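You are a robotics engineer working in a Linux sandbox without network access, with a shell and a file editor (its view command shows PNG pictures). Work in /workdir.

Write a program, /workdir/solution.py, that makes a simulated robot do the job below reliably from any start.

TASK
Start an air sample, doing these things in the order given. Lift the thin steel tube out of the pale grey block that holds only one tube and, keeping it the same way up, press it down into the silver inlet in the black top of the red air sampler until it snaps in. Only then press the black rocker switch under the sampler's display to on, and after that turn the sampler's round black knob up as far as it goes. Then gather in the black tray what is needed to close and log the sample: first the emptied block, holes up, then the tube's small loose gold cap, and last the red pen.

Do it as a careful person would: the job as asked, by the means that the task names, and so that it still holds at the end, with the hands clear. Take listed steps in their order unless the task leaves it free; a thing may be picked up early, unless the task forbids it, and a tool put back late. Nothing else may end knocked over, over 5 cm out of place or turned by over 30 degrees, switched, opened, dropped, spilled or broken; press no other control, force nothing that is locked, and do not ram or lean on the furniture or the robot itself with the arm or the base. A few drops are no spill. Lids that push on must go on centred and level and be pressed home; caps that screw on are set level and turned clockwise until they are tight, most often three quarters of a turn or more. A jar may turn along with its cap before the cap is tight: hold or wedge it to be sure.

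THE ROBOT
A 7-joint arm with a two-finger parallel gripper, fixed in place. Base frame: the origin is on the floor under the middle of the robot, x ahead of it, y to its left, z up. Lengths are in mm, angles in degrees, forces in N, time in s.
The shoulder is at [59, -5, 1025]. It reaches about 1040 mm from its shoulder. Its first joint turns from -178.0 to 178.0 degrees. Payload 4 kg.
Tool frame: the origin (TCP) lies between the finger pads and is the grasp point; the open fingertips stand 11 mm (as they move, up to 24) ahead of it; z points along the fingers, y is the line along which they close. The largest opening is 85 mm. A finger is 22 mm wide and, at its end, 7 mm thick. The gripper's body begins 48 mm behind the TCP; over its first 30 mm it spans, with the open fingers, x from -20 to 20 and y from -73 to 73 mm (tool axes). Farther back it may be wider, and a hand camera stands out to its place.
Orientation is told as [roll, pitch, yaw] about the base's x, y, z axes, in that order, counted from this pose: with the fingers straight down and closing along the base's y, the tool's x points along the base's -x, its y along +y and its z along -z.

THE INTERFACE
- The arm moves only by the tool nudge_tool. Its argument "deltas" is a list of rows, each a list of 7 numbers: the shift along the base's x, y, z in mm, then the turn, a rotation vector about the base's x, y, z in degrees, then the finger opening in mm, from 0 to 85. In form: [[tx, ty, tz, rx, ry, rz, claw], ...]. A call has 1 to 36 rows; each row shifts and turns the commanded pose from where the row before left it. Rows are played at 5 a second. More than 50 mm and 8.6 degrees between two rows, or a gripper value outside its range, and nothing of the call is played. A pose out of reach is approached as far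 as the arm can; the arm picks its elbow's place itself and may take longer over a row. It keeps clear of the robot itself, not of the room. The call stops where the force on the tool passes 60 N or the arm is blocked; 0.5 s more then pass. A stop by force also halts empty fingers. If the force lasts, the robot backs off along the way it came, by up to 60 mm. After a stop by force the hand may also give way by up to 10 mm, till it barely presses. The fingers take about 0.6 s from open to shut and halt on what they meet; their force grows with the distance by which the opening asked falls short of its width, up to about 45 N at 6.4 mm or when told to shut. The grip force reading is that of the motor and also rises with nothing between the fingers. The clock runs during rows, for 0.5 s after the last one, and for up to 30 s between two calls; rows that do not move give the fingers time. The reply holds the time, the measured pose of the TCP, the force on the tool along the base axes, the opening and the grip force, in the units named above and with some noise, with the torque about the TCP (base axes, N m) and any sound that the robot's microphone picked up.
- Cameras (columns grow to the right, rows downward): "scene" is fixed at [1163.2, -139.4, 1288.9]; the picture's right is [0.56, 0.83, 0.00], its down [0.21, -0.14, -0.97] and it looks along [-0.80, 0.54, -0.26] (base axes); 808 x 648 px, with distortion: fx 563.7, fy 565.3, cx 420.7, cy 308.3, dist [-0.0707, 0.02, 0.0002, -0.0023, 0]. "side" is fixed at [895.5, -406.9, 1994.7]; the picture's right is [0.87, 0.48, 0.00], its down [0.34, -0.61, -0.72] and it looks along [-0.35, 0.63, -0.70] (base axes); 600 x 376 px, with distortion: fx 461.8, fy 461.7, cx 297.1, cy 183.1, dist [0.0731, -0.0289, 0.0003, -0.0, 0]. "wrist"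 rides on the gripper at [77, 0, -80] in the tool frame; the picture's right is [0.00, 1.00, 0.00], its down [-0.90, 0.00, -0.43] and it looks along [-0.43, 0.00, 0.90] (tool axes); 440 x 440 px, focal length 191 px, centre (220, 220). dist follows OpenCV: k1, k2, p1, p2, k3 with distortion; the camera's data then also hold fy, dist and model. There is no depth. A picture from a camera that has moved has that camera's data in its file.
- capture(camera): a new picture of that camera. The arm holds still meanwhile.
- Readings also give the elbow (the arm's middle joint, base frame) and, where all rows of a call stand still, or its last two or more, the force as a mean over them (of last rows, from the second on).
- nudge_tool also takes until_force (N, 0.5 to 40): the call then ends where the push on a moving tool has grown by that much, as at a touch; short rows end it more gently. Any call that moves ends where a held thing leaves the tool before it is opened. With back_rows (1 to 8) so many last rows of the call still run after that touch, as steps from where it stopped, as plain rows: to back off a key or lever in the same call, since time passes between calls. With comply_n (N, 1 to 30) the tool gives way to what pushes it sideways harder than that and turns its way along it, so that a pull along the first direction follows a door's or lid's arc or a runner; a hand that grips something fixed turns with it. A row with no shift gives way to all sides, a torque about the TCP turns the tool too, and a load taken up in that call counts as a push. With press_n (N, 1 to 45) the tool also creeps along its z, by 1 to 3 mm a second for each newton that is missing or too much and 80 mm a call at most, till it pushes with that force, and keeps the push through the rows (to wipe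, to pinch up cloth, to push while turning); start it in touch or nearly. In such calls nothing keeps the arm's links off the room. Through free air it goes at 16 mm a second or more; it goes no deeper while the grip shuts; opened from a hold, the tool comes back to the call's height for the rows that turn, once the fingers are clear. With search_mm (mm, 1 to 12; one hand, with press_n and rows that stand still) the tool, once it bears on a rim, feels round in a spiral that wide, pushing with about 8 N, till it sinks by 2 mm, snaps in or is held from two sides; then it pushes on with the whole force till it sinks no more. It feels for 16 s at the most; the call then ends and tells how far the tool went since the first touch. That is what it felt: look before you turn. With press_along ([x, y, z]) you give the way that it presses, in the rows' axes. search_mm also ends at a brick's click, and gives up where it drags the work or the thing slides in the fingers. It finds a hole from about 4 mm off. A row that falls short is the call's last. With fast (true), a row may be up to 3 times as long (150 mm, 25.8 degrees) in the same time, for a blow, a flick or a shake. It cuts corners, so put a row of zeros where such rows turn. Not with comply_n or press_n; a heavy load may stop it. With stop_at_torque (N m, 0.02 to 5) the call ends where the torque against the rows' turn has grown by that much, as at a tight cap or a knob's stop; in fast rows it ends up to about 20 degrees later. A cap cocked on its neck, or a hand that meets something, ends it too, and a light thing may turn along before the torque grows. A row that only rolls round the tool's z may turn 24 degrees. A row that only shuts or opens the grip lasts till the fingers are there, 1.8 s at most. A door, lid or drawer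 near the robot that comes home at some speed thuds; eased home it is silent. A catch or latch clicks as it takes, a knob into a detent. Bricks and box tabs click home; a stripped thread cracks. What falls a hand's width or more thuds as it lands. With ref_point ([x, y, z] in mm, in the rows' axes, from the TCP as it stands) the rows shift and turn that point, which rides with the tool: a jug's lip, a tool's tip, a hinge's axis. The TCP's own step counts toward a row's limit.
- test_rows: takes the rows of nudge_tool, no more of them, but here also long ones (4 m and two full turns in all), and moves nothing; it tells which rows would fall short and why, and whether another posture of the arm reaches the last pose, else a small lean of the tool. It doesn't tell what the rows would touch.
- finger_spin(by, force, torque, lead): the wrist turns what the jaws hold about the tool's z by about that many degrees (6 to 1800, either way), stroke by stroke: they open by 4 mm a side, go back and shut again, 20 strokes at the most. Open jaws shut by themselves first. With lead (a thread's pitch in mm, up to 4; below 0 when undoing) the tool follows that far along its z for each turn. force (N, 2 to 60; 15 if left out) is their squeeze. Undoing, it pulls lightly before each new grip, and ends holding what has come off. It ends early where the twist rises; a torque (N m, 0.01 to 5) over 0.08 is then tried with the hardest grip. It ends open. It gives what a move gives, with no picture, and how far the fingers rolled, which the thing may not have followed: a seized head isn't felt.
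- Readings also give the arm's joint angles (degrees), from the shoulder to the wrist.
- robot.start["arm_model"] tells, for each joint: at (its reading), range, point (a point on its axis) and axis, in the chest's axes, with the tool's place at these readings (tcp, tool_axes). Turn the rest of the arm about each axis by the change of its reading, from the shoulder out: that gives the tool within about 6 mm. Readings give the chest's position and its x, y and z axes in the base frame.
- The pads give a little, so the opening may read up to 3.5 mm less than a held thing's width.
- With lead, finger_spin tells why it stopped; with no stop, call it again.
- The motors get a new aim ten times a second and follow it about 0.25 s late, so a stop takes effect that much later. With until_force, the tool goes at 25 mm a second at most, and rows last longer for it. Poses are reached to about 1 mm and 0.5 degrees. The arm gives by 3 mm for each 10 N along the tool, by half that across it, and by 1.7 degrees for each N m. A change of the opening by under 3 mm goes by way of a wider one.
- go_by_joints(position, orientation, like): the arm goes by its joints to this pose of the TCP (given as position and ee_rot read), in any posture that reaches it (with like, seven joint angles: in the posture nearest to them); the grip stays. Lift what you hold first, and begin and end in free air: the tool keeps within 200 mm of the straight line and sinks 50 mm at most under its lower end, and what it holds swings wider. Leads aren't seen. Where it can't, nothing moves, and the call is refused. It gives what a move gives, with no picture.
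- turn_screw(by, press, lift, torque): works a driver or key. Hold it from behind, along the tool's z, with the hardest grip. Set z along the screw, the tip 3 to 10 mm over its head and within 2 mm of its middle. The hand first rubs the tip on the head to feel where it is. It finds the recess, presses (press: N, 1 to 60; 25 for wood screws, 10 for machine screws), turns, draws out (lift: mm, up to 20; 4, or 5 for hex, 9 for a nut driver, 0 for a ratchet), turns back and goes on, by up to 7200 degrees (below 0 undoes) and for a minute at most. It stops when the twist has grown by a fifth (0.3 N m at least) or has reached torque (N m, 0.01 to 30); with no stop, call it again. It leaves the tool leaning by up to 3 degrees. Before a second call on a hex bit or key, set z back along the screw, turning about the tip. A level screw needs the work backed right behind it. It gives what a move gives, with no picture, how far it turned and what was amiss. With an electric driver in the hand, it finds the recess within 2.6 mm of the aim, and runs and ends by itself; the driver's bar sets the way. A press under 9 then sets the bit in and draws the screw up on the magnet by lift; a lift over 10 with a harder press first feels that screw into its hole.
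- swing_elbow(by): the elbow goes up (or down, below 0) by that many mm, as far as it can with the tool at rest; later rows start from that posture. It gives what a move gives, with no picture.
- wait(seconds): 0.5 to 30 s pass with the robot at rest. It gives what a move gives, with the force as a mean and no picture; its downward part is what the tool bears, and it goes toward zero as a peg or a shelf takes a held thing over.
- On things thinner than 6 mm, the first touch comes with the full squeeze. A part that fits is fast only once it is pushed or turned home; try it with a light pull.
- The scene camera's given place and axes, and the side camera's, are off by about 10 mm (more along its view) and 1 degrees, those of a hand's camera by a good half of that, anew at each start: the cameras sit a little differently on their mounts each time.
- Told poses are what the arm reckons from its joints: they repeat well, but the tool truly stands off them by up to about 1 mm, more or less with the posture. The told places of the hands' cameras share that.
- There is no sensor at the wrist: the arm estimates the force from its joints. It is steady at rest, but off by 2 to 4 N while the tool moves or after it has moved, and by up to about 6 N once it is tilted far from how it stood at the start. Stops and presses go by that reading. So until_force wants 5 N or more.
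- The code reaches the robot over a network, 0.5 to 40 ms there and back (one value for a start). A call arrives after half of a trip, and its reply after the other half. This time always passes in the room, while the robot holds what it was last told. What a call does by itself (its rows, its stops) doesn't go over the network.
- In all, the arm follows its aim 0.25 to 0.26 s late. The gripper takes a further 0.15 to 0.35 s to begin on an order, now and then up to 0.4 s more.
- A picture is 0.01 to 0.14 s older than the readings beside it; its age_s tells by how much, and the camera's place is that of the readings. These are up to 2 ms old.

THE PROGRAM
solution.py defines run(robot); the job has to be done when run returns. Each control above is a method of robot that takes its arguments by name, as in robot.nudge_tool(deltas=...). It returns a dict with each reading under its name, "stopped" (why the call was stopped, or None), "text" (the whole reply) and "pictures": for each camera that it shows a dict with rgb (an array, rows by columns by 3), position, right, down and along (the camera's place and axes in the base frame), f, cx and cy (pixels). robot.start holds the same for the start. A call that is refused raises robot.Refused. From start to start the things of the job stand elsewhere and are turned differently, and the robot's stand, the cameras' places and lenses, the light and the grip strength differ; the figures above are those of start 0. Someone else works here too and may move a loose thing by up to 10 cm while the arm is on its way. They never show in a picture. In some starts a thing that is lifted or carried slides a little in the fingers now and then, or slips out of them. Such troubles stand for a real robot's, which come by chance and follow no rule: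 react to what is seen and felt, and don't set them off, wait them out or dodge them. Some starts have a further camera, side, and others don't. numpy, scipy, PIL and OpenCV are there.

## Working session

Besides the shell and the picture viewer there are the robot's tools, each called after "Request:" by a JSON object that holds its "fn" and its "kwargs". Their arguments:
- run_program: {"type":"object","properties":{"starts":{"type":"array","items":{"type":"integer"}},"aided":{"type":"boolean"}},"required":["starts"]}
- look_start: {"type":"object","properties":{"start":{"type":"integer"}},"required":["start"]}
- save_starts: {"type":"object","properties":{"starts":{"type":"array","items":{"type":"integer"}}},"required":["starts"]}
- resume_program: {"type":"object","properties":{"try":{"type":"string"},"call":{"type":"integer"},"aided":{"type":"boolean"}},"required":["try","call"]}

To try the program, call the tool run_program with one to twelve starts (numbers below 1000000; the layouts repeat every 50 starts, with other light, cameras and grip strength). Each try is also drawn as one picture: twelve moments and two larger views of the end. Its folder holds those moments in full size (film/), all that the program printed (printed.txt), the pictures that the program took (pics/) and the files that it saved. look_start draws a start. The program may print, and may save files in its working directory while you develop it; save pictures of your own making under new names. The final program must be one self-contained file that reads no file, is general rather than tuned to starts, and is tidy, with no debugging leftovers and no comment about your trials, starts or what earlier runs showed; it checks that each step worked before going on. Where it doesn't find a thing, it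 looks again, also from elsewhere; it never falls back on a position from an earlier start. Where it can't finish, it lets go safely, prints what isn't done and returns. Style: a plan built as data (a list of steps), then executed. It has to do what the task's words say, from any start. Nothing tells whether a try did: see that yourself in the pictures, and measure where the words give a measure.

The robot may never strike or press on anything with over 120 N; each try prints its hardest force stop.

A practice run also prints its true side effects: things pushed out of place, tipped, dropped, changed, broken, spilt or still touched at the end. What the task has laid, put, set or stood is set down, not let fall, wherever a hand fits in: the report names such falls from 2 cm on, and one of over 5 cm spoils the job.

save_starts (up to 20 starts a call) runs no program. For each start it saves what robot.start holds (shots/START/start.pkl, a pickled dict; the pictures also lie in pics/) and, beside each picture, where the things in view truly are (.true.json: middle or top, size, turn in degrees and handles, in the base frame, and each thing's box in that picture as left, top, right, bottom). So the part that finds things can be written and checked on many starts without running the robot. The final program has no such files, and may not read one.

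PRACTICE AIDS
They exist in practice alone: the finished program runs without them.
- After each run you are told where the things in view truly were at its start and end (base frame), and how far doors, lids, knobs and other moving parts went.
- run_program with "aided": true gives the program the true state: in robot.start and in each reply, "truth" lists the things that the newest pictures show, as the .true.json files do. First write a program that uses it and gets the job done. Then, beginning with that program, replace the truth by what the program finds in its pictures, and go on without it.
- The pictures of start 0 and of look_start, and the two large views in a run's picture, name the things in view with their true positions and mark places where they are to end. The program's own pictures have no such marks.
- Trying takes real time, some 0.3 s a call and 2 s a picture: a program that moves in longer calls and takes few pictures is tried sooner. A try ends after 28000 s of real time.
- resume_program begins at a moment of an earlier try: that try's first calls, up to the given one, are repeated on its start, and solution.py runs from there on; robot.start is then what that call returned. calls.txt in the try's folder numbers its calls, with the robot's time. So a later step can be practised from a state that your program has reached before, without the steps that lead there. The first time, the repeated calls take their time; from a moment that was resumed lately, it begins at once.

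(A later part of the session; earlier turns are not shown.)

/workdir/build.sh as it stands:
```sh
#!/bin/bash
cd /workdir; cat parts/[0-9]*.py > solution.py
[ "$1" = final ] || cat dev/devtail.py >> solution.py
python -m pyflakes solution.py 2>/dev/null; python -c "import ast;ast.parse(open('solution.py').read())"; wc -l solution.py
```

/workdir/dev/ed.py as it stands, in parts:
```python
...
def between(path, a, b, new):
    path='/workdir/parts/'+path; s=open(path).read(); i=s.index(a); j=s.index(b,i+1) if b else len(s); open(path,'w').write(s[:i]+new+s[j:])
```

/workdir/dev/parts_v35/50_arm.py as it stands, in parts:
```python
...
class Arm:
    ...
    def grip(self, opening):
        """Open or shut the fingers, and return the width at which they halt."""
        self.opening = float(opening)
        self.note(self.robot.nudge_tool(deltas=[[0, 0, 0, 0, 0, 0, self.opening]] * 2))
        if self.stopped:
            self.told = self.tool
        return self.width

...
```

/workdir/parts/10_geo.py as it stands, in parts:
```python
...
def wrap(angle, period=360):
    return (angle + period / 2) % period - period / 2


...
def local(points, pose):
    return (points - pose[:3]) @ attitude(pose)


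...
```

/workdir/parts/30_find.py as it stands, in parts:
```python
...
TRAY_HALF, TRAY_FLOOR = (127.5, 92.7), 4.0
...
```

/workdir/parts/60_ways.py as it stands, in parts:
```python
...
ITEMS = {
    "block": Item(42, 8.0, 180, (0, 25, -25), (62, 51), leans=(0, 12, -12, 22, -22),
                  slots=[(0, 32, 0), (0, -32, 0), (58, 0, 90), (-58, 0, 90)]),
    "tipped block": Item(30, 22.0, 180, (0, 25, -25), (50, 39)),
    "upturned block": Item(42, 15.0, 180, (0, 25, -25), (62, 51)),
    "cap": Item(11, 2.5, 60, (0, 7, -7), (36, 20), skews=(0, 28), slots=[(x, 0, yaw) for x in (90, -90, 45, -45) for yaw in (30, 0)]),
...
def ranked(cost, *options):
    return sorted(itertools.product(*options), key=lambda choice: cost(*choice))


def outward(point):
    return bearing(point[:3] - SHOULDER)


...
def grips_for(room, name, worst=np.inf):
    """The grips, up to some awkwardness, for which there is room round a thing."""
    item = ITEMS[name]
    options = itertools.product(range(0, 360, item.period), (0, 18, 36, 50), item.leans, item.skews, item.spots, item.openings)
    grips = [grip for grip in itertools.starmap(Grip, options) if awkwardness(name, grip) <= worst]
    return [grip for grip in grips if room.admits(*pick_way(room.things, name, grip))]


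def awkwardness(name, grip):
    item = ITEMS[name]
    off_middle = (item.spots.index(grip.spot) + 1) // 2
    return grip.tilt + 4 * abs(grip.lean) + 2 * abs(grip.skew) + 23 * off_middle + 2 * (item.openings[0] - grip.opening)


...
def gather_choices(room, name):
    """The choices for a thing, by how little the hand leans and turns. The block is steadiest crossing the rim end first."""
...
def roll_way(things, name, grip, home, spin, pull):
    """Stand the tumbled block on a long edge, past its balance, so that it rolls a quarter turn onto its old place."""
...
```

View /workdir/dev/a.png

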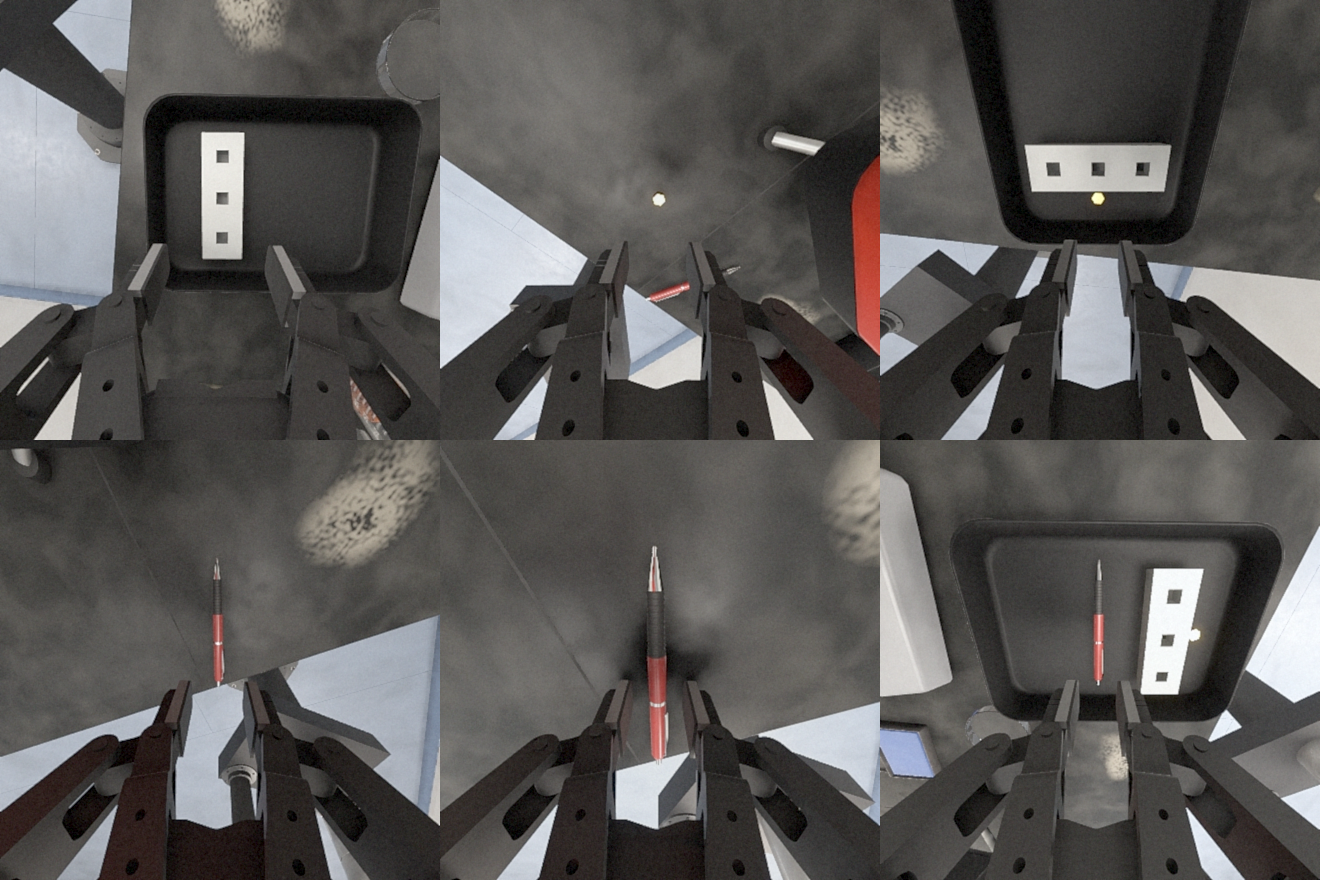

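```bash
cd /workdir && cat > /tmp/e.py <<'E'
exec(open('/workdir/dev/ed.py').read())
between('60_ways.py','def gather_choices(room, name):','def roll_way(','''def gather_choices(room, name):
    """The choices for a thing, by how little the hand leans and turns and how much room it has."""
    item, pose, tray = ITEMS[name], room.things[name], room.things["tray"]
    to_thing, to_tray = outward(pose), outward(tray)
    others = [local(room.things[other][:3], tray)[:2] for other in (room.things.keys() & ITEMS) - {name}]
    end_first = 90 * np.argmax(np.abs(local(pose[:3], tray)[:2]) - TRAY_HALF)  # the block is steadiest crossing the rim so
    drawbacks = {slot: 2 * rank + 25 * (name == "block" and slot[2] != end_first)
                 + sum(max(60 - np.linalg.norm(other - slot[:2]), 0) for other in others) for rank, slot in enumerate(item.slots)}

    def cost(_, grip, slot, end, pull, dip):
        first, last = pose[3] + grip.side, tray[3] + slot[2] + end + grip.side
        turning = abs(wrap(first - to_thing)) + abs(wrap(last - to_tray)) + abs(wrap(last - first))
        return turning / 8 + awkwardness(name, grip) + drawbacks[slot] + pull / 4 - dip / 3

    return ranked(cost, [name], grips_for(room, name), item.slots, range(0, 360, item.period), (0, 70, 140, 210), (44, 0))


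''')
E
python /tmp/e.py && ./build.sh; cat parts/30_find.py
```

```text
1702 solution.py
# ---------------------------------------------------------------- the things, and finding them

BENCH = 852.0
SAMPLER_HALF, SAMPLER_HEIGHT = np.array([99.2, 69.7]), 340.0
INLET = np.array([0.0, 0.0, 346.0])
DISPLAY = np.array([0.0, -70.3, 234.0])
ROCKER = np.array([-50.0, -69.7, 174.0])
KNOB = np.array([40.5, -69.7, 174.0])
FACE = turn(X, 90)
KNOB_WIDTH, KNOB_HEIGHT, KNOB_TRAVEL = 34.0, 17.3, 180.0
HOLES = np.array([-42.0, 0.0, 42.0])
TRAY_HALF, TRAY_FLOOR = (127.5, 92.7), 4.0
TUBE_LENGTH, TUBE_WIDTH, NUT_WIDTH = 95.0, 6.0, 16.5
TUBE_FOOT = np.array([HOLES[0], 0.0, 6.0])

# edges: rows of (point, along, toward the bright side, side from which it shows) in the thing's frame;
# channel and contrast: the picture in which they show, and how strongly; share: how many of them have to match;
# cell, step and period: the grid of places and turns that is scanned.
Shape = namedtuple("Shape", "edges channel contrast share cell step period")


def edges_of(corners, spacing, margin=0.12, bright=1, seen_from=0, lean=0.0):
    """Edges of a level polygon, bright inside (1) or outside (-1), seen from within (-1), without (1) or above (0)."""
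    point, along, inward = np.moveaxis(outline(corners, spacing, margin), 1, 0)
    return np.stack([point, along, bright * (inward + lean * Z), -seen_from * inward + (seen_from == 0) * Z], 1)


def silhouette(half_y, height):
    """The far upper and the near lower edges of the block."""
    return np.vstack([edges_of(rectangle(65, half_y, height), 14, seen_from=-1), edges_of(rectangle(65, half_y, 0), 28, seen_from=1)])


def red_band():
    """The lower and the upper edges of the sampler's red case."""
    return np.vstack([edges_of(rectangle(*SAMPLER_HALF, z), 20, 0.18, bright, 1, 3.0) for z, bright in ((127.5, 1), (291.7, -1))])


HOLE_EDGES = np.vstack([edges_of(rectangle(6.3, 6.3, 30, x), 9, 0.35, -1) for x in HOLES])
DISPLAY_EDGES = edges_of(rectangle(64.5, 20.5, 0), 8, bright=-1) @ FACE.T + np.outer([1, 0, 0, 0], DISPLAY)
TRAY_EDGES = np.vstack([edges_of(rectangle(*TRAY_HALF, 50), 25, 0.2, -1, -1), edges_of(rectangle(126.5, 91.5, 0), 25, 0.2, -1, 1)])
SHAPES = {
    "sampler": Shape(red_band(), "redness", 0.7, 0.65, 8, 7.5, 180),
    "face": Shape(np.vstack([red_band(), DISPLAY_EDGES]), "redness", 0.7, 0.65, 4, 7.5, 360),
    "inlet": Shape(edges_of(hexagon(NUT_WIDTH, INLET[2]), 5, 0.3), "grey", 0.6, 0.78, 2, 15, 60),
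    "block": Shape(np.vstack([silhouette(21, 30), HOLE_EDGES]), "grey", 0.5, 0.8, 4, 6, 180),
    "tipped block": Shape(silhouette(15, 42), "grey", 0.5, 0.8, 4, 6, 180),
    "upturned block": Shape(silhouette(21, 30), "grey", 0.5, 0.85, 4, 6, 180),
    "cap": Shape(edges_of(hexagon(12, 12), 5, 0.3), "goldness", 0.35, 0.74, 3, 30, 60),
    "glaring cap": Shape(edges_of(hexagon(12, 12), 5, 0.3), "grey", 0.8, 0.74, 2, 15, 60),
    "pen": Shape(edges_of(rectangle(40.9, 4.9, 6), 9, 0.2), "redness", 0.4, 0.79, 3, 6, 180),
    "standing tube": Shape(edges_of(hexagon(11, 9), 5, 0.3), "goldness", 0.25, 0.65, 3, 30, 60),
    "lying tube": Shape(edges_of(rectangle(TUBE_LENGTH / 2, 2.2, 5), 9, 0.2), "grey", 0.4, 0.75, 3, 4, 180),
    "tray": Shape(TRAY_EDGES, "grey", 0.4, 0.73, 8, 6, 180),
}


def scan(views, shape, centre, span, count, pitch):
    """The poses within span of a centre, resting on its level, at which the shape's edges stand out most in the views."""
    edges, base = shape.edges @ turn(Y, pitch).T, centre[2] + shape.edges[:, 0, 0].max() * np.sin(np.radians(pitch))
    half, rim = int(span / shape.cell), int(np.linalg.norm(edges[:, 0, :2], axis=1).max() / shape.cell) + 3
    steps = np.arange(-half - rim, half + rim + 1) * shape.cell
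    grid = np.stack(np.meshgrid(steps + centre[0], steps + centre[1], [base], indexing="ij"), -1)[:, :, 0]
    yaws, heights = np.arange(0, 360 if pitch else shape.period, shape.step), np.round(edges[:, 0, 2])
    total, number = np.zeros((2, len(yaws), 2 * half + 1, 2 * half + 1), np.float32)

    def window(level, offset):
        i, j = np.round(offset[:2] / shape.cell).astype(int) + rim
        return level[i:i + 2 * half + 1, j:j + 2 * half + 1]

    for view, z in itertools.product(views, np.unique(heights)):
        pixels = view.project(grid + Z * z)
        level, shown = sample(getattr(view, shape.channel), pixels), view.shows(pixels)
        scale = (sample(view.grey, pixels) + 6) * np.float32(shape.contrast / 2)
        to_eye = (view.eye - window(grid, 0 * Z)).astype(np.float32)
        for k, turned in enumerate(edges[heights == z] @ turn(Z, -yaws)[:, None]):
            for point, _, bright, facing in turned:
                light, dark = point + np.outer([1, -1], unit(flat(bright))) * shape.cell
                seen = window(shown, light) & window(shown, dark)
                if facing[2] < 0.7:
                    seen &= to_eye @ facing.astype(np.float32) > point @ facing
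                rise = (window(level, light) - window(level, dark)) / (window(scale, light) + window(scale, dark))
                total[k] += np.clip(rise, -1, 1) * seen
                number[k] += seen
    total /= number + 0.3 * len(edges)
    for _ in range(count):
        k, i, j = np.unravel_index(np.argmax(total), total.shape)
        yield posed(grid[i + rim, j + rim], yaws[k], pitch)
        total[:, max(i - rim // 2, 0):i + rim // 2 + 1, max(j - rim // 2, 0):j + rim // 2 + 1] = -np.inf


# Which figures of a pose a fit may change.
ON_LEVEL, UPRIGHT, ANYHOW = np.array([[1, 1, 0, 1, 0, 0], [1, 1, 1, 1, 0, 0], [1, 1, 1, 1, 1, 1]], bool)


def fit(views, shape, first, free=ON_LEVEL):
    """Draw a pose onto the edges in the views. Returns it, the share of its edges that match, and their number."""
    figures, stiffness = np.eye(6)[free], np.array([0.02, 0.02, 0.1, 0.01, 0.1, 0.1])[free]
    change = np.zeros(len(figures))
    for reach in [2.5 * shape.cell] * int(free.all()) + [1.3 * shape.cell, 0.6 * shape.cell, 0]:
        traced, wanted = [], 0
        for view in views:
            edges = placed_edges(shape.edges, first + change @ figures)
            per_mm = view.focal / np.linalg.norm(view.eye - edges[:, 0].mean(0))
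            pixels, normal, peak = view.trace(getattr(view, shape.channel), edges, max(1.5, round(reach * per_mm)))
            seen = view.shows(pixels) & (np.sum(unit(view.eye - edges[:, 0]) * edges[:, 3], 1) > 0.02)
            found = seen & (peak > 0.15 * shape.contrast * (sample(view.grey, pixels) + 6))
            traced.append((view, shape.edges[found, 0], pixels[found], normal[found] / max(per_mm, 1)))
            wanted += seen.sum()

        def errors(guess):
            return np.concatenate([np.sum((view.project(place(points, first + guess @ figures)) - pixels) * normal, 1)
                                   for view, points, pixels, normal in traced] + [guess * stiffness])

        result = least_squares(errors, change, loss="cauchy", f_scale=0.5 + reach / 8)
        change = result.x
    matched = np.sum(np.abs(result.fun[:-len(change)]) < 1.5)
    return first + change @ figures, matched / max(wanted, 1), matched


def rod_contrast(views, start, end, radius):
    """How strongly a thin rod between two points stands out from what lies on both sides of it."""
    line, contrasts = np.linspace(start, end, 15), []
    for view in views:
        aside = np.cross(unit(start - view.eye), unit(end - start))
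        pixels = view.project(line[:, None] + np.outer([-2.3, 2.3, -0.7, -0.35, 0, 0.35, 0.7], unit(aside) * radius))
        level = np.log(sample(view.grey, pixels[view.shows(pixels).all(1)]) + 6)
        if len(level) > 7 and np.linalg.norm(aside) > 0.25:
            sides, rod = level[:, :2], level[:, 2:]
            contrasts.append(np.median(np.maximum(rod.max(1) - sides.max(1), sides.min(1) - rod.min(1))))
    return np.mean(contrasts) if contrasts else 0.0


def tube_contrast(views, foot):
    return rod_contrast(views, foot + Z * 30, foot + Z * 92, 3.2)


def nib_evidence(views, pose):
    """Above 0 where the views show the pen's dark grip and bright nib ahead of its red part, below 0 where behind it."""
    return sum(side * rod_contrast(views, *place([[side * start, 0, 5], [side * end, 0, 5]], pose), radius)
               for side in (1, -1) for start, end, radius in ((52, 68, 5), (76, 88, 3.5)))


def display_evidence(views, sampler):
    """Above 0 where the views show a display on the sampler's face, below 0 where they show plain red there."""
    points = place(DISPLAY + np.outer(np.linspace(-50, 50, 11), X), sampler)
    evidence = 0.0
    for view in views:
        pixels = view.project(points)
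        red = sample(view.redness, pixels) > 0.4 * (sample(view.grey, pixels) + 6)
        squareness = unit(view.eye - points[5]) @ heading(sampler[3] - 90)
        evidence += max(squareness, 0) * np.sum((1 - 2 * red) * view.shows(pixels))
    return evidence


def tint(views, channel, pose, *points):
    """How strongly the views show a colour at any of some points of a thing."""
    pixels = [(view, view.project(place(points, pose))) for view in views]
    return max(np.max(sample(getattr(view, channel), at) / (sample(view.grey, at) + 6) * view.shows(at)) for view, at in pixels)


def lying_tube_evidence(views, pose):
    """Above 0 where the views show a rod whose rear end is gold and that is nowhere red."""
    return min(tint(views, "goldness", pose, [-41, 0, 7]) - 0.18, 0.4 - tint(views, "redness", pose, [-15, 0, 7], [15, 0, 7], [40, 0, 7]))


def hole_evidence(views, pose, middle, normal):
    """Above 0 where the views show holes in a face of the block, below 0 where they show it plain."""
    points = place(middle + np.outer([*HOLES, *(HOLES + 14), *(HOLES - 14)], X), pose)
    evidence = 0.0
    for view in views:
        pixels, squareness = view.project(points), unit(view.eye - points[1]) @ attitude(pose) @ normal
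        if squareness > 0.25 and view.shows(pixels).all():
            level = sample(view.grey, pixels) + 6
            evidence += squareness * (0.88 - level[:3].mean() / level[3:].mean())
    return evidence


# For things whose outline is the same when turned round: the evidence that a pose is the right way round.
LANDMARKS = {
    "sampler": display_evidence,
    "block": lambda views, pose: tube_contrast(views, place(TUBE_FOOT, pose)),
    "pen": nib_evidence,
    "glaring cap": lambda views, pose: tint(views, "goldness", pose, Z * 12) - 0.15,
    "standing tube": lambda views, pose: sorted([0, *(tube_contrast([view], pose[:3]) for view in views)])[-2] - 0.1,
    "lying tube": lying_tube_evidence,
    "tipped block": lambda views, pose: hole_evidence(views, pose, [0, -15, 21], -Y) - hole_evidence(views, pose, [0, 15, 21], Y),
    "upturned block": lambda views, pose: -hole_evidence(views, pose, [0, 0, 30], Z),
}
BLOCKS = ("block", "tipped block", "upturned block")
STRAY_TUBES = ("lying tube", "standing tube")
# Shapes that are easily mistaken; in a wide search they count only where their landmark shows.
VAGUE = (*STRAY_TUBES, *BLOCKS[1:], "glaring cap")


def spot(views, name, near, span, tray=None, pitches=(0,)):
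    """The pose of a thing that the views show within span of a place, resting on its level or in the tray, or None."""
    shape, landmark, wide = SHAPES[name], LANDMARKS.get(name), span > 50
    fits, enough = [], len(shape.edges) * (1.2 if wide and name in STRAY_TUBES else 0.35)
    overhanging = name == "lying tube" and near[2] > BENCH + 20  # and so partly seen against a pale ground
    for pitch in pitches:
        for first in [near] if leans(near) else scan(views, shape, near, span, 4 if wide else 1, pitch):
            if tray is not None and name != "tray" and not leans(first) and first[2] < BENCH + 2 * TRAY_FLOOR:
                first[2] = BENCH + TRAY_FLOOR * np.all(np.abs(local(first[:3], tray)[:2]) < TRAY_HALF)
            fits.append(fit(views, shape, first, ANYHOW if pitch else UPRIGHT if name == "inlet" else ON_LEVEL))
    for pose, share, matched in sorted(fits, key=lambda found: -found[2] * found[1] ** 2 * (0.75 if leans(found[0]) else 1)):
        if share > shape.share - 0.1 * (len(views) == 1) - 0.3 * overhanging and matched > enough:
            if landmark:
                pose = max(pose, swung(pose, 180), key=lambda turned: landmark(views, turned))
            if not (wide and name in VAGUE) or landmark(views, pose) > 0.02:
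                return pose
    return spot(views, "glaring cap", near, span, tray) if name == "cap" and span < 200 else None


def pointer_angle(view, sampler):
    """How far the white pointer on the knob is turned clockwise from straight up, or None if it does not show."""
    steps = np.arange(-17, 17.1, 0.25)
    spots = np.array([[x, y, KNOB_HEIGHT] for x in steps for y in steps if np.hypot(x, y) < 17])
    pixels = view.project(place(spots @ FACE.T + KNOB, sampler))
    pale = (sample(view.colour.min(2), pixels) - sample(np.maximum(view.redness, 0), pixels)) * view.shows(pixels)
    weights = np.maximum(pale - (pale.max() + np.median(pale)) / 2, 0)
    middle = np.average(spots[:, :2], 0, weights + 1e-9)
    spreads, directions = np.linalg.eigh(np.cov(spots[:, :2].T, aweights=weights + 1e-9))
    along = directions[:, 1] * np.sign(directions[:, 1] @ middle)
    if spreads[1] < 4 * spreads[0] or along @ middle < 3:
        return None
    return wrap(-bearing(along)) + 90
```

Request:
{"fn": "run_program", "kwargs": {"starts": [174,175,176,177,178,179,180,181,182,183,184,185]}}

```text
start 174: the program ran to its end; ended at 708 s after 388 calls; force stops 0; side effects: none; picture: runs/040_start174/film.png
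truly, at the start (base frame, mm): air sampler middle [380.0, 742.0, 1025.0], turned 47.0 degrees; sampler switch middle [414.0, 643.0, 1026.0], turned to -11.0 degrees (shut -11.0, open 11.0); flow knob middle [477.0, 707.0, 1026.0], turned to -0.0 degrees (shut 0.0, open 180.0); tube block middle [211.0, 688.0, 867.0], turned 151.0 degrees; black tray top [635.0, 181.0, 854.0], turned 37.0 degrees; tube cap middle [226.0, 552.0, 858.0], turned -45.0 degrees; pen middle [294.0, 423.0, 857.0], turned -162.0 degrees; black tray middle [635.0, 181.0, 877.0], turned 37.0 degrees
truly, at the end (base frame, mm): air sampler middle [381.0, 741.0, 1025.0], turned 47.0 degrees; sampler switch middle [414.0, 642.0, 1027.0], turned to 11.0 degrees (shut -11.0, open 11.0); flow knob middle [477.0, 706.0, 1026.0], turned to 179.9 degrees (shut 0.0, open 180.0); tube block middle [593.0, 148.0, 871.0], turned 127.0 degrees; black tray top [634.0, 183.0, 854.0], turned 37.0 degrees; tube cap middle [672.0, 210.0, 862.0], turned -113.0 degrees; pen middle [650.0, 188.0, 861.0], turned 127.0 degrees
truly, parts that move: sampler switch turns from -11 (shut) to 11 (open) degrees: -11 at the start, -11 to 11 on the way, 11 at the end; flow knob turns from 0 (shut) to 180 (open) degrees: -0 at the start, -0 to 180 on the way, 179.9 at the end; record drawer slides from 0 (shut) to 360 (open) mm: 0 at the start, 0 to 0 on the way, 0 at the end; safety drawer slides from 0 (shut) to 360 (open) mm: 0 at the start, 0 to 0 on the way, 0 at the end; lab balance tare button slides from 0 (shut) to 2 (open) mm: -0 at the start, -0 to -0 on the way, -0 at the end; lab balance side door slides from 0 (shut) to 108 (open) mm: 0 at the start, 0 to 0 on the way, 0 at the end
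press the tube into the inlet: the tube slipped out
press the tube into the inlet: stopped in row 4: the held thing left the tool; the commanded pose is now the measured one
press the tube into the inlet: stopped in row 10: the held thing left the tool; the commanded pose is now the measured one
press the tube into the inlet: the lying tube slipped out
The job is done.

start 175: the program ran to its end; ended at 579 s after 282 calls; force stops 0; side effects: none; picture: runs/040_start175/film.png
truly, at the start (base frame, mm): air sampler middle [656.0, 150.0, 1025.0], turned 93.0 degrees; sampler switch middle [749.0, 105.0, 1026.0], turned to -11.0 degrees (shut -11.0, open 11.0); flow knob middle [748.0, 195.0, 1026.0], turned to -0.0 degrees (shut 0.0, open 180.0); tube block middle [436.0, 444.0, 867.0], turned 18.0 degrees; black tray top [425.0, -228.0, 854.0], turned -58.0 degrees; tube cap middle [450.0, 180.0, 858.0], turned -90.0 degrees; pen middle [444.0, 58.0, 857.0], turned -119.0 degrees; black tray middle [425.0, -228.0, 877.0], turned -58.0 degrees; petri dish middle [640.0, -140.0, 859.0], turned -90.0 degrees; ink pad middle [820.0, -80.0, 860.0], turned -90.0 degrees; lab balance tare button middle [761.0, -380.0, 913.0], slid to -0.0 (shut 0.0, open 2.0)
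truly, at the end (base frame, mm): air sampler middle [653.0, 151.0, 1025.0], turned 91.0 degrees; sampler switch middle [745.0, 103.0, 1027.0], turned to 11.0 degrees (shut -11.0, open 11.0); flow knob middle [746.0, 193.0, 1026.0], turned to 180.0 degrees (shut 0.0, open 180.0); tube block middle [397.0, -245.0, 871.0], turned -58.0 degrees; black tray top [425.0, -228.0, 854.0], turned -58.0 degrees; pen middle [458.0, -208.0, 861.0], turned 122.0 degrees; sorbent tube middle [668.0, 151.0, 1246.0], turned 95.0 degrees
truly, parts that move: sampler switch turns from -11 (shut) to 11 (open) degrees: -11 at the start, -11 to 11 on the way, 11 at the end; flow knob turns from 0 (shut) to 180 (open) degrees: -0 at the start, -0 to 180 on the way, 180 at the end; lab balance tare button slides from 0 (shut) to 2 (open) mm: -0 at the start, -0 to -0 on the way, -0 at the end; record drawer slides from 0 (shut) to 360 (open) mm: 0 at the start, 0 to 0 on the way, 0 at the end; lab balance side door slides from 0 (shut) to 108 (open) mm: 0 at the start, 0 to 0 on the way, 0 at the end; sample drawer slides from 0 (shut) to 360 (open) mm: 0 at the start, 0 to 0 on the way, 0 at the end
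The job is done.

start 176: the program ran to its end; ended at 301 s after 169 calls; force stops 0; side effects: none; picture: runs/040_start176/film.png
truly, at the start (base frame, mm): air sampler middle [416.0, 557.0, 1025.0], turned -132.0 degrees; sampler switch middle [382.0, 655.0, 1026.0], turned to -11.0 degrees (shut -11.0, open 11.0); flow knob middle [319.0, 590.0, 1026.0], turned to -0.0 degrees (shut 0.0, open 180.0); tube block middle [221.0, 603.0, 867.0], turned 59.0 degrees; black tray top [653.0, 114.0, 854.0], turned -136.0 degrees; tube cap middle [262.0, 445.0, 858.0], turned -45.0 degrees; pen middle [280.0, 311.0, 857.0], turned -106.0 degrees; black tray middle [653.0, 114.0, 877.0], turned -136.0 degrees
truly, at the end (base frame, mm): air sampler middle [416.0, 557.0, 1025.0], turned -132.0 degrees; sampler switch middle [382.0, 655.0, 1027.0], turned to 11.0 degrees (shut -11.0, open 11.0); flow knob middle [319.0, 591.0, 1026.0], turned to 180.0 degrees (shut 0.0, open 180.0); tube block middle [697.0, 152.0, 871.0], turned -46.0 degrees; black tray top [652.0, 113.0, 854.0], turned -137.0 degrees; tube cap middle [588.0, 52.0, 862.0], turned -64.0 degrees; pen middle [644.0, 107.0, 861.0], turned 134.0 degrees
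truly, parts that move: sampler switch turns from -11 (shut) to 11 (open) degrees: -11 at the start, -11 to 11 on the way, 11 at the end; flow knob turns from 0 (shut) to 180 (open) degrees: -0 at the start, -0 to 180 on the way, 180 at the end; lab balance tare button slides from 0 (shut) to 2 (open) mm: -0 at the start, -0 to -0 on the way, -0 at the end; lab balance side door slides from 0 (shut) to 108 (open) mm: 0 at the start, 0 to 0 on the way, 0 at the end
The job is done.

start 177: the program ran to its end; ended at 297 s after 162 calls; force stops 0; side effects: none; picture: runs/040_start177/film.png
truly, at the start (base frame, mm): air sampler middle [450.0, 681.0, 1025.0], turned 3.0 degrees; sampler switch middle [405.0, 588.0, 1026.0], turned to -11.0 degrees (shut -11.0, open 11.0); flow knob middle [495.0, 589.0, 1026.0], turned to -0.0 degrees (shut 0.0, open 180.0); tube block middle [122.0, 602.0, 867.0], turned 18.0 degrees; black tray top [501.0, 158.0, 854.0], turned -136.0 degrees; tube cap middle [262.0, 445.0, 858.0], turned -45.0 degrees; pen middle [321.0, 378.0, 857.0], turned -153.0 degrees; black tray middle [501.0, 158.0, 877.0], turned -136.0 degrees
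truly, at the end (base frame, mm): air sampler middle [451.0, 681.0, 1025.0], turned 3.0 degrees; sampler switch middle [405.0, 588.0, 1027.0], turned to 11.0 degrees (shut -11.0, open 11.0); flow knob middle [495.0, 589.0, 1026.0], turned to 179.9 degrees (shut 0.0, open 180.0); tube block middle [543.0, 197.0, 871.0], turned -46.0 degrees; black tray top [501.0, 158.0, 854.0], turned -136.0 degrees; tube cap middle [435.0, 96.0, 862.0], turned -43.0 degrees; pen middle [491.0, 146.0, 861.0], turned 134.0 degrees
truly, parts that move: sampler switch turns from -11 (shut) to 11 (open) degrees: -11 at the start, -11 to 11 on the way, 11 at the end; flow knob turns from 0 (shut) to 180 (open) degrees: -0 at the start, -0 to 180 on the way, 179.9 at the end; record drawer slides from 0 (shut) to 360 (open) mm: 0 at the start, 0 to 0 on the way, 0 at the end; lab balance tare button slides from 0 (shut) to 2 (open) mm: -0 at the start, -0 to -0 on the way, -0 at the end; safety drawer slides from 0 (shut) to 360 (open) mm: 0 at the start, 0 to 0 on the way, 0 at the end
The job is done.

start 178: the program ran to its end; ended at 297 s after 154 calls; force stops 0; side effects: none; picture: runs/040_start178/film.png
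truly, at the start (base frame, mm): air sampler middle [655.0, 181.0, 1025.0], turned 18.0 degrees; sampler switch middle [636.0, 78.0, 1026.0], turned to -11.0 degrees (shut -11.0, open 11.0); flow knob middle [722.0, 103.0, 1026.0], turned to -0.0 degrees (shut 0.0, open 180.0); tube block middle [520.0, 494.0, 867.0], turned 104.0 degrees; black tray top [498.0, -255.0, 854.0], turned 84.0 degrees; tube cap middle [500.0, 180.0, 858.0], turned -90.0 degrees; pen middle [447.0, 74.0, 857.0], turned -146.0 degrees; black tray middle [498.0, -255.0, 877.0], turned 84.0 degrees; petri dish middle [690.0, -140.0, 859.0], turned -90.0 degrees
truly, at the end (base frame, mm): air sampler middle [656.0, 180.0, 1025.0], turned 17.0 degrees; sampler switch middle [636.0, 77.0, 1027.0], turned to 11.0 degrees (shut -11.0, open 11.0); flow knob middle [722.0, 102.0, 1026.0], turned to 179.9 degrees (shut 0.0, open 180.0); tube block middle [467.0, -252.0, 871.0], turned 84.0 degrees; black tray top [498.0, -255.0, 854.0], turned 84.0 degrees; tube cap middle [490.0, -343.0, 862.0], turned -96.0 degrees; pen middle [536.0, -258.0, 861.0], turned -96.0 degrees; sorbent tube middle [661.0, 165.0, 1246.0], turned 75.0 degrees
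truly, parts that move: sampler switch turns from -11 (shut) to 11 (open) degrees: -11 at the start, -11 to 11 on the way, 11 at the end; flow knob turns from 0 (shut) to 180 (open) degrees: -0 at the start, -0 to 179.9 on the way, 179.9 at the end; lab balance tare button slides from 0 (shut) to 2 (open) mm: -0 at the start, -0 to -0 on the way, -0 at the end; lab balance side door slides from 0 (shut) to 108 (open) mm: 0 at the start, 0 to 0 on the way, 0 at the end
The job is done.

start 179: the program ran to its end; ended at 532 s after 277 calls; force stops 0; side effects: none; picture: runs/040_start179/film.png
truly, at the start (base frame, mm): air sampler middle [362.0, 568.0, 1025.0], turned 115.0 degrees; sampler switch middle [465.0, 561.0, 1026.0], turned to -11.0 degrees (shut -11.0, open 11.0); flow knob middle [430.0, 644.0, 1026.0], turned to -0.0 degrees (shut 0.0, open 180.0); tube block middle [75.0, 659.0, 867.0], turned -16.0 degrees; black tray top [537.0, 112.0, 854.0], turned -49.0 degrees; tube cap middle [191.0, 445.0, 858.0], turned -45.0 degrees; pen middle [417.0, 303.0, 857.0], turned -123.0 degrees; black tray middle [537.0, 112.0, 877.0], turned -49.0 degrees
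truly, at the end (base frame, mm): air sampler middle [357.0, 569.0, 1025.0], turned 114.0 degrees; sampler switch middle [460.0, 561.0, 1027.0], turned to 11.0 degrees (shut -11.0, open 11.0); flow knob middle [426.0, 644.0, 1026.0], turned to 180.0 degrees (shut 0.0, open 180.0); tube block middle [512.0, 91.0, 871.0], turned -48.0 degrees; black tray top [537.0, 112.0, 854.0], turned -49.0 degrees; tube cap middle [478.0, 181.0, 862.0], turned -22.0 degrees; pen middle [567.0, 137.0, 861.0], turned 132.0 degrees
truly, parts that move: sampler switch turns from -11 (shut) to 11 (open) degrees: -11 at the start, -11 to 11 on the way, 11 at the end; flow knob turns from 0 (shut) to 180 (open) degrees: -0 at the start, -0 to 180 on the way, 180 at the end; lab balance side door slides from 0 (shut) to 108 (open) mm: 0 at the start, 0 to 0 on the way, 0 at the end; lab balance tare button slides from 0 (shut) to 2 (open) mm: -0 at the start, -0 to -0 on the way, -0 at the end
put the block in the tray: the hand met something
The job is done.

start 180: the program ran to its end; ended at 300 s after 161 calls; force stops 0; side effects: none; picture: runs/040_start180/film.png
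truly, at the start (base frame, mm): air sampler middle [666.0, 166.0, 1025.0], turned 27.0 degrees; sampler switch middle [664.0, 62.0, 1026.0], turned to -11.0 degrees (shut -11.0, open 11.0); flow knob middle [745.0, 100.0, 1026.0], turned to -0.0 degrees (shut 0.0, open 180.0); tube block middle [529.0, 566.0, 867.0], turned 63.0 degrees; black tray top [456.0, -176.0, 854.0], turned 80.0 degrees; tube cap middle [500.0, 230.0, 858.0], turned -90.0 degrees; pen middle [447.0, 122.0, 857.0], turned 178.0 degrees; black tray middle [456.0, -176.0, 877.0], turned 80.0 degrees; petri dish middle [690.0, -90.0, 859.0], turned -90.0 degrees
truly, at the end (base frame, mm): air sampler middle [667.0, 165.0, 1025.0], turned 28.0 degrees; sampler switch middle [665.0, 61.0, 1027.0], turned to 11.0 degrees (shut -11.0, open 11.0); flow knob middle [746.0, 101.0, 1026.0], turned to 180.0 degrees (shut 0.0, open 180.0); tube block middle [424.0, -169.0, 871.0], turned 80.0 degrees; black tray top [456.0, -176.0, 854.0], turned 80.0 degrees; tube cap middle [472.0, -87.0, 862.0], turned -101.0 degrees; pen middle [493.0, -184.0, 861.0], turned 80.0 degrees; sorbent tube middle [674.0, 152.0, 1246.0], turned 28.0 degrees; black tray middle [456.0, -176.0, 877.0], turned 80.0 degrees
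truly, parts that move: sampler switch turns from -11 (shut) to 11 (open) degrees: -11 at the start, -11 to 11 on the way, 11 at the end; flow knob turns from 0 (shut) to 180 (open) degrees: -0 at the start, -0 to 180 on the way, 180 at the end; lab balance side door slides from 0 (shut) to 108 (open) mm: 0 at the start, 0 to 0 on the way, 0 at the end; lab balance tare button slides from 0 (shut) to 2 (open) mm: -0 at the start, -0 to -0 on the way, -0 at the end
The job is done.

start 181: the program ran to its end; ended at 646 s after 330 calls; force stops 0; side effects: none; picture: runs/040_start181/film.png
truly, at the start (base frame, mm): air sampler middle [445.0, 618.0, 1025.0], turned 172.0 degrees; sampler switch middle [507.0, 702.0, 1026.0], turned to -11.0 degrees (shut -11.0, open 11.0); flow knob middle [418.0, 717.0, 1026.0], turned to -0.0 degrees (shut 0.0, open 180.0); tube block middle [65.0, 697.0, 867.0], turned 23.0 degrees; black tray top [602.0, 161.0, 854.0], turned 43.0 degrees; tube cap middle [226.0, 481.0, 858.0], turned -45.0 degrees; pen middle [304.0, 457.0, 857.0], turned 74.0 degrees; black tray middle [602.0, 161.0, 877.0], turned 43.0 degrees
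truly, at the end (base frame, mm): air sampler middle [450.0, 629.0, 1025.0], turned 172.0 degrees; sampler switch middle [512.0, 712.0, 1027.0], turned to 11.0 degrees (shut -11.0, open 11.0); flow knob middle [424.0, 728.0, 1026.0], turned to 180.0 degrees (shut 0.0, open 180.0); tube block middle [646.0, 200.0, 871.0], turned -47.0 degrees; black tray top [602.0, 161.0, 854.0], turned 43.0 degrees; tube cap middle [536.0, 101.0, 862.0], turned -52.0 degrees; pen middle [593.0, 152.0, 861.0], turned 133.0 degrees
truly, parts that move: sampler switch turns from -11 (shut) to 11 (open) degrees: -11 at the start, -11 to 11 on the way, 11 at the end; flow knob turns from 0 (shut) to 180 (open) degrees: -0 at the start, -0 to 180 on the way, 180 at the end; lab balance tare button slides from 0 (shut) to 2 (open) mm: -0 at the start, -0 to -0 on the way, -0 at the end; lab balance side door slides from 0 (shut) to 108 (open) mm: 0 at the start, 0 to 0 on the way, 0 at the end; sample drawer slides from 0 (shut) to 360 (open) mm: 0 at the start, 0 to 0 on the way, 0 at the end; record drawer slides from 0 (shut) to 360 (open) mm: 0 at the start, 0 to 0 on the way, 0 at the end; safety drawer slides from 0 (shut) to 360 (open) mm: 0 at the start, 0 to 0 on the way, 0 at the end; cloth drawer slides from 0 (shut) to 360 (open) mm: 0 at the start, 0 to 0 on the way, 0 at the end
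put the cap in the tray: the way is no longer open
put the pen in the tray: the pen is not where it was
The job is done.

start 182: the program ran to its end; ended at 255 s after 144 calls; force stops 0; side effects: none; picture: runs/040_start182/film.png
truly, at the start (base frame, mm): air sampler middle [709.0, 180.0, 1025.0], turned -166.0 degrees; sampler switch middle [736.0, 281.0, 1026.0], turned to -11.0 degrees (shut -11.0, open 11.0); flow knob middle [647.0, 262.0, 1026.0], turned to -0.0 degrees (shut 0.0, open 180.0); tube block middle [437.0, 446.0, 867.0], turned -24.0 degrees; black tray top [426.0, -132.0, 854.0], turned -11.0 degrees; tube cap middle [450.0, 180.0, 858.0], turned -90.0 degrees; pen middle [587.0, 30.0, 857.0], turned -9.0 degrees; black tray middle [426.0, -132.0, 877.0], turned -11.0 degrees; petri dish middle [640.0, -140.0, 859.0], turned -90.0 degrees
truly, at the end (base frame, mm): air sampler middle [709.0, 180.0, 1025.0], turned -166.0 degrees; sampler switch middle [735.0, 281.0, 1027.0], turned to 11.0 degrees (shut -11.0, open 11.0); flow knob middle [647.0, 262.0, 1026.0], turned to 180.0 degrees (shut 0.0, open 180.0); tube block middle [369.0, -120.0, 871.0], turned -101.0 degrees; black tray top [426.0, -132.0, 854.0], turned -11.0 degrees; tube cap middle [514.0, -148.0, 862.0], turned -102.0 degrees; pen middle [441.0, -136.0, 861.0], turned -101.0 degrees; sorbent tube middle [705.0, 195.0, 1246.0], turned -23.0 degrees; black tray middle [426.0, -132.0, 877.0], turned -11.0 degrees
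truly, parts that move: sampler switch turns from -11 (shut) to 11 (open) degrees: -11 at the start, -11 to 11 on the way, 11 at the end; flow knob turns from 0 (shut) to 180 (open) degrees: -0 at the start, -0 to 180 on the way, 180 at the end; sample drawer slides from 0 (shut) to 360 (open) mm: 0 at the start, 0 to 0 on the way, 0 at the end; record drawer slides from 0 (shut) to 360 (open) mm: 0 at the start, 0 to 0 on the way, 0 at the end; safety drawer slides from 0 (shut) to 360 (open) mm: 0 at the start, 0 to 0 on the way, 0 at the end
The job is done.

start 183: the program ran to its end; ended at 491 s after 259 calls; force stops 0; side effects: none; picture: runs/040_start183/film.png
truly, at the start (base frame, mm): air sampler middle [377.0, 609.0, 1025.0], turned 79.0 degrees; sampler switch middle [458.0, 543.0, 1026.0], turned to -11.0 degrees (shut -11.0, open 11.0); flow knob middle [477.0, 631.0, 1026.0], turned to -0.0 degrees (shut 0.0, open 180.0); tube block middle [37.0, 699.0, 867.0], turned 61.0 degrees; black tray top [479.0, 167.0, 854.0], turned 123.0 degrees; tube cap middle [226.0, 481.0, 858.0], turned -45.0 degrees; pen middle [262.0, 375.0, 857.0], turned 162.0 degrees; black tray middle [479.0, 167.0, 877.0], turned 123.0 degrees
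truly, at the end (base frame, mm): air sampler middle [375.0, 606.0, 1025.0], turned 79.0 degrees; sampler switch middle [456.0, 540.0, 1027.0], turned to 11.0 degrees (shut -11.0, open 11.0); flow knob middle [475.0, 628.0, 1026.0], turned to 179.9 degrees (shut 0.0, open 180.0); tube block middle [450.0, 150.0, 871.0], turned 122.0 degrees; black tray top [479.0, 167.0, 854.0], turned 123.0 degrees; tube cap middle [429.0, 243.0, 862.0], turned -39.0 degrees; pen middle [514.0, 186.0, 861.0], turned 122.0 degrees
truly, parts that move: sampler switch turns from -11 (shut) to 11 (open) degrees: -11 at the start, -11 to 11 on the way, 11 at the end; flow knob turns from 0 (shut) to 180 (open) degrees: -0 at the start, -0 to 180 on the way, 179.9 at the end; lab balance tare button slides from 0 (shut) to 2 (open) mm: -0 at the start, -0 to -0 on the way, -0 at the end; lab balance side door slides from 0 (shut) to 108 (open) mm: 0 at the start, 0 to 0 on the way, 0 at the end
The job is done.

start 184: the program ran to its end; ended at 352 s after 194 calls; force stops 0; side effects: none; picture: runs/040_start184/film.png
truly, at the start (base frame, mm): air sampler middle [774.0, 108.0, 1025.0], turned -78.0 degrees; sampler switch middle [674.0, 138.0, 1026.0], turned to -11.0 degrees (shut -11.0, open 11.0); flow knob middle [691.0, 49.0, 1026.0], turned to -0.0 degrees (shut 0.0, open 180.0); tube block middle [559.0, 480.0, 867.0], turned -91.0 degrees; black tray top [488.0, -140.0, 854.0], turned 173.0 degrees; tube cap middle [500.0, 180.0, 858.0], turned -90.0 degrees; pen middle [614.0, 129.0, 857.0], turned -101.0 degrees; black tray middle [488.0, -140.0, 877.0], turned 173.0 degrees; petri dish middle [690.0, -140.0, 859.0], turned -90.0 degrees
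truly, at the end (base frame, mm): air sampler middle [774.0, 108.0, 1025.0], turned -78.0 degrees; sampler switch middle [674.0, 137.0, 1027.0], turned to 11.0 degrees (shut -11.0, open 11.0); flow knob middle [691.0, 49.0, 1026.0], turned to 180.0 degrees (shut 0.0, open 180.0); tube block middle [430.0, -132.0, 871.0], turned -97.0 degrees; black tray top [488.0, -140.0, 854.0], turned 173.0 degrees; tube cap middle [576.0, -150.0, 862.0], turned 174.0 degrees; pen middle [501.0, -142.0, 861.0], turned -96.0 degrees; sorbent tube middle [759.0, 105.0, 1246.0], turned -128.0 degrees; black tray middle [488.0, -140.0, 877.0], turned 173.0 degrees
truly, parts that move: sampler switch turns from -11 (shut) to 11 (open) degrees: -11 at the start, -11 to 11 on the way, 11 at the end; flow knob turns from 0 (shut) to 180 (open) degrees: -0 at the start, -0 to 180 on the way, 180 at the end; lab balance tare button slides from 0 (shut) to 2 (open) mm: -0 at the start, -0 to -0 on the way, -0 at the end; sample drawer slides from 0 (shut) to 360 (open) mm: 0 at the start, 0 to 0 on the way, 0 at the end; record drawer slides from 0 (shut) to 360 (open) mm: 0 at the start, 0 to 0 on the way, 0 at the end; safety drawer slides from 0 (shut) to 360 (open) mm: 0 at the start, 0 to 0 on the way, 0 at the end
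put the block in the tray: stopped in row 23: the held thing left the tool; the commanded pose is now the measured one
put the cap in the tray: stopped in row 9: the held thing left the tool; the commanded pose is now the measured one
The job is done.

start 185: the program ran to its end; ended at 310 s after 175 calls; force stops 0; side effects: none; picture: runs/040_start185/film.png
truly, at the start (base frame, mm): air sampler middle [406.0, 666.0, 1025.0], turned 64.0 degrees; sampler switch middle [467.0, 581.0, 1026.0], turned to -11.0 degrees (shut -11.0, open 11.0); flow knob middle [508.0, 661.0, 1026.0], turned to -0.0 degrees (shut 0.0, open 180.0); tube block middle [229.0, 602.0, 867.0], turned -37.0 degrees; black tray top [560.0, 164.0, 854.0], turned 136.0 degrees; tube cap middle [226.0, 481.0, 858.0], turned -45.0 degrees; pen middle [279.0, 380.0, 857.0], turned -81.0 degrees; black tray middle [560.0, 164.0, 877.0], turned 136.0 degrees
truly, at the end (base frame, mm): air sampler middle [407.0, 666.0, 1025.0], turned 65.0 degrees; sampler switch middle [468.0, 582.0, 1027.0], turned to 11.0 degrees (shut -11.0, open 11.0); flow knob middle [509.0, 662.0, 1026.0], turned to 180.0 degrees (shut 0.0, open 180.0); tube block middle [538.0, 141.0, 871.0], turned -44.0 degrees; black tray top [560.0, 164.0, 854.0], turned 136.0 degrees; tube cap middle [495.0, 226.0, 862.0], turned -43.0 degrees; pen middle [586.0, 192.0, 861.0], turned -44.0 degrees
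truly, parts that move: sampler switch turns from -11 (shut) to 11 (open) degrees: -11 at the start, -11 to 11 on the way, 11 at the end; flow knob turns from 0 (shut) to 180 (open) degrees: -0 at the start, -0 to 180 on the way, 180 at the end; lab balance tare button slides from 0 (shut) to 2 (open) mm: -0 at the start, -0 to -0 on the way, -0 at the end; lab balance side door slides from 0 (shut) to 108 (open) mm: 0 at the start, 0 to 0 on the way, 0 at the end
The job is done.
```

```bash
cd /workdir && rm -rf dev/parts_v40 && cp -r parts dev/parts_v40 && ./build.sh && sed -e 's/^DROPS = .*/DROPS = ("block",)/' -e 's/^PLAN\[:\].*/PLAN[:] = [PLAN[0], PLAN[2], PLAN[6]]/' dev/x7.py > dev/x8.py && cat dev/x8.py >> solution.py
```

```text
1702 solution.py
```

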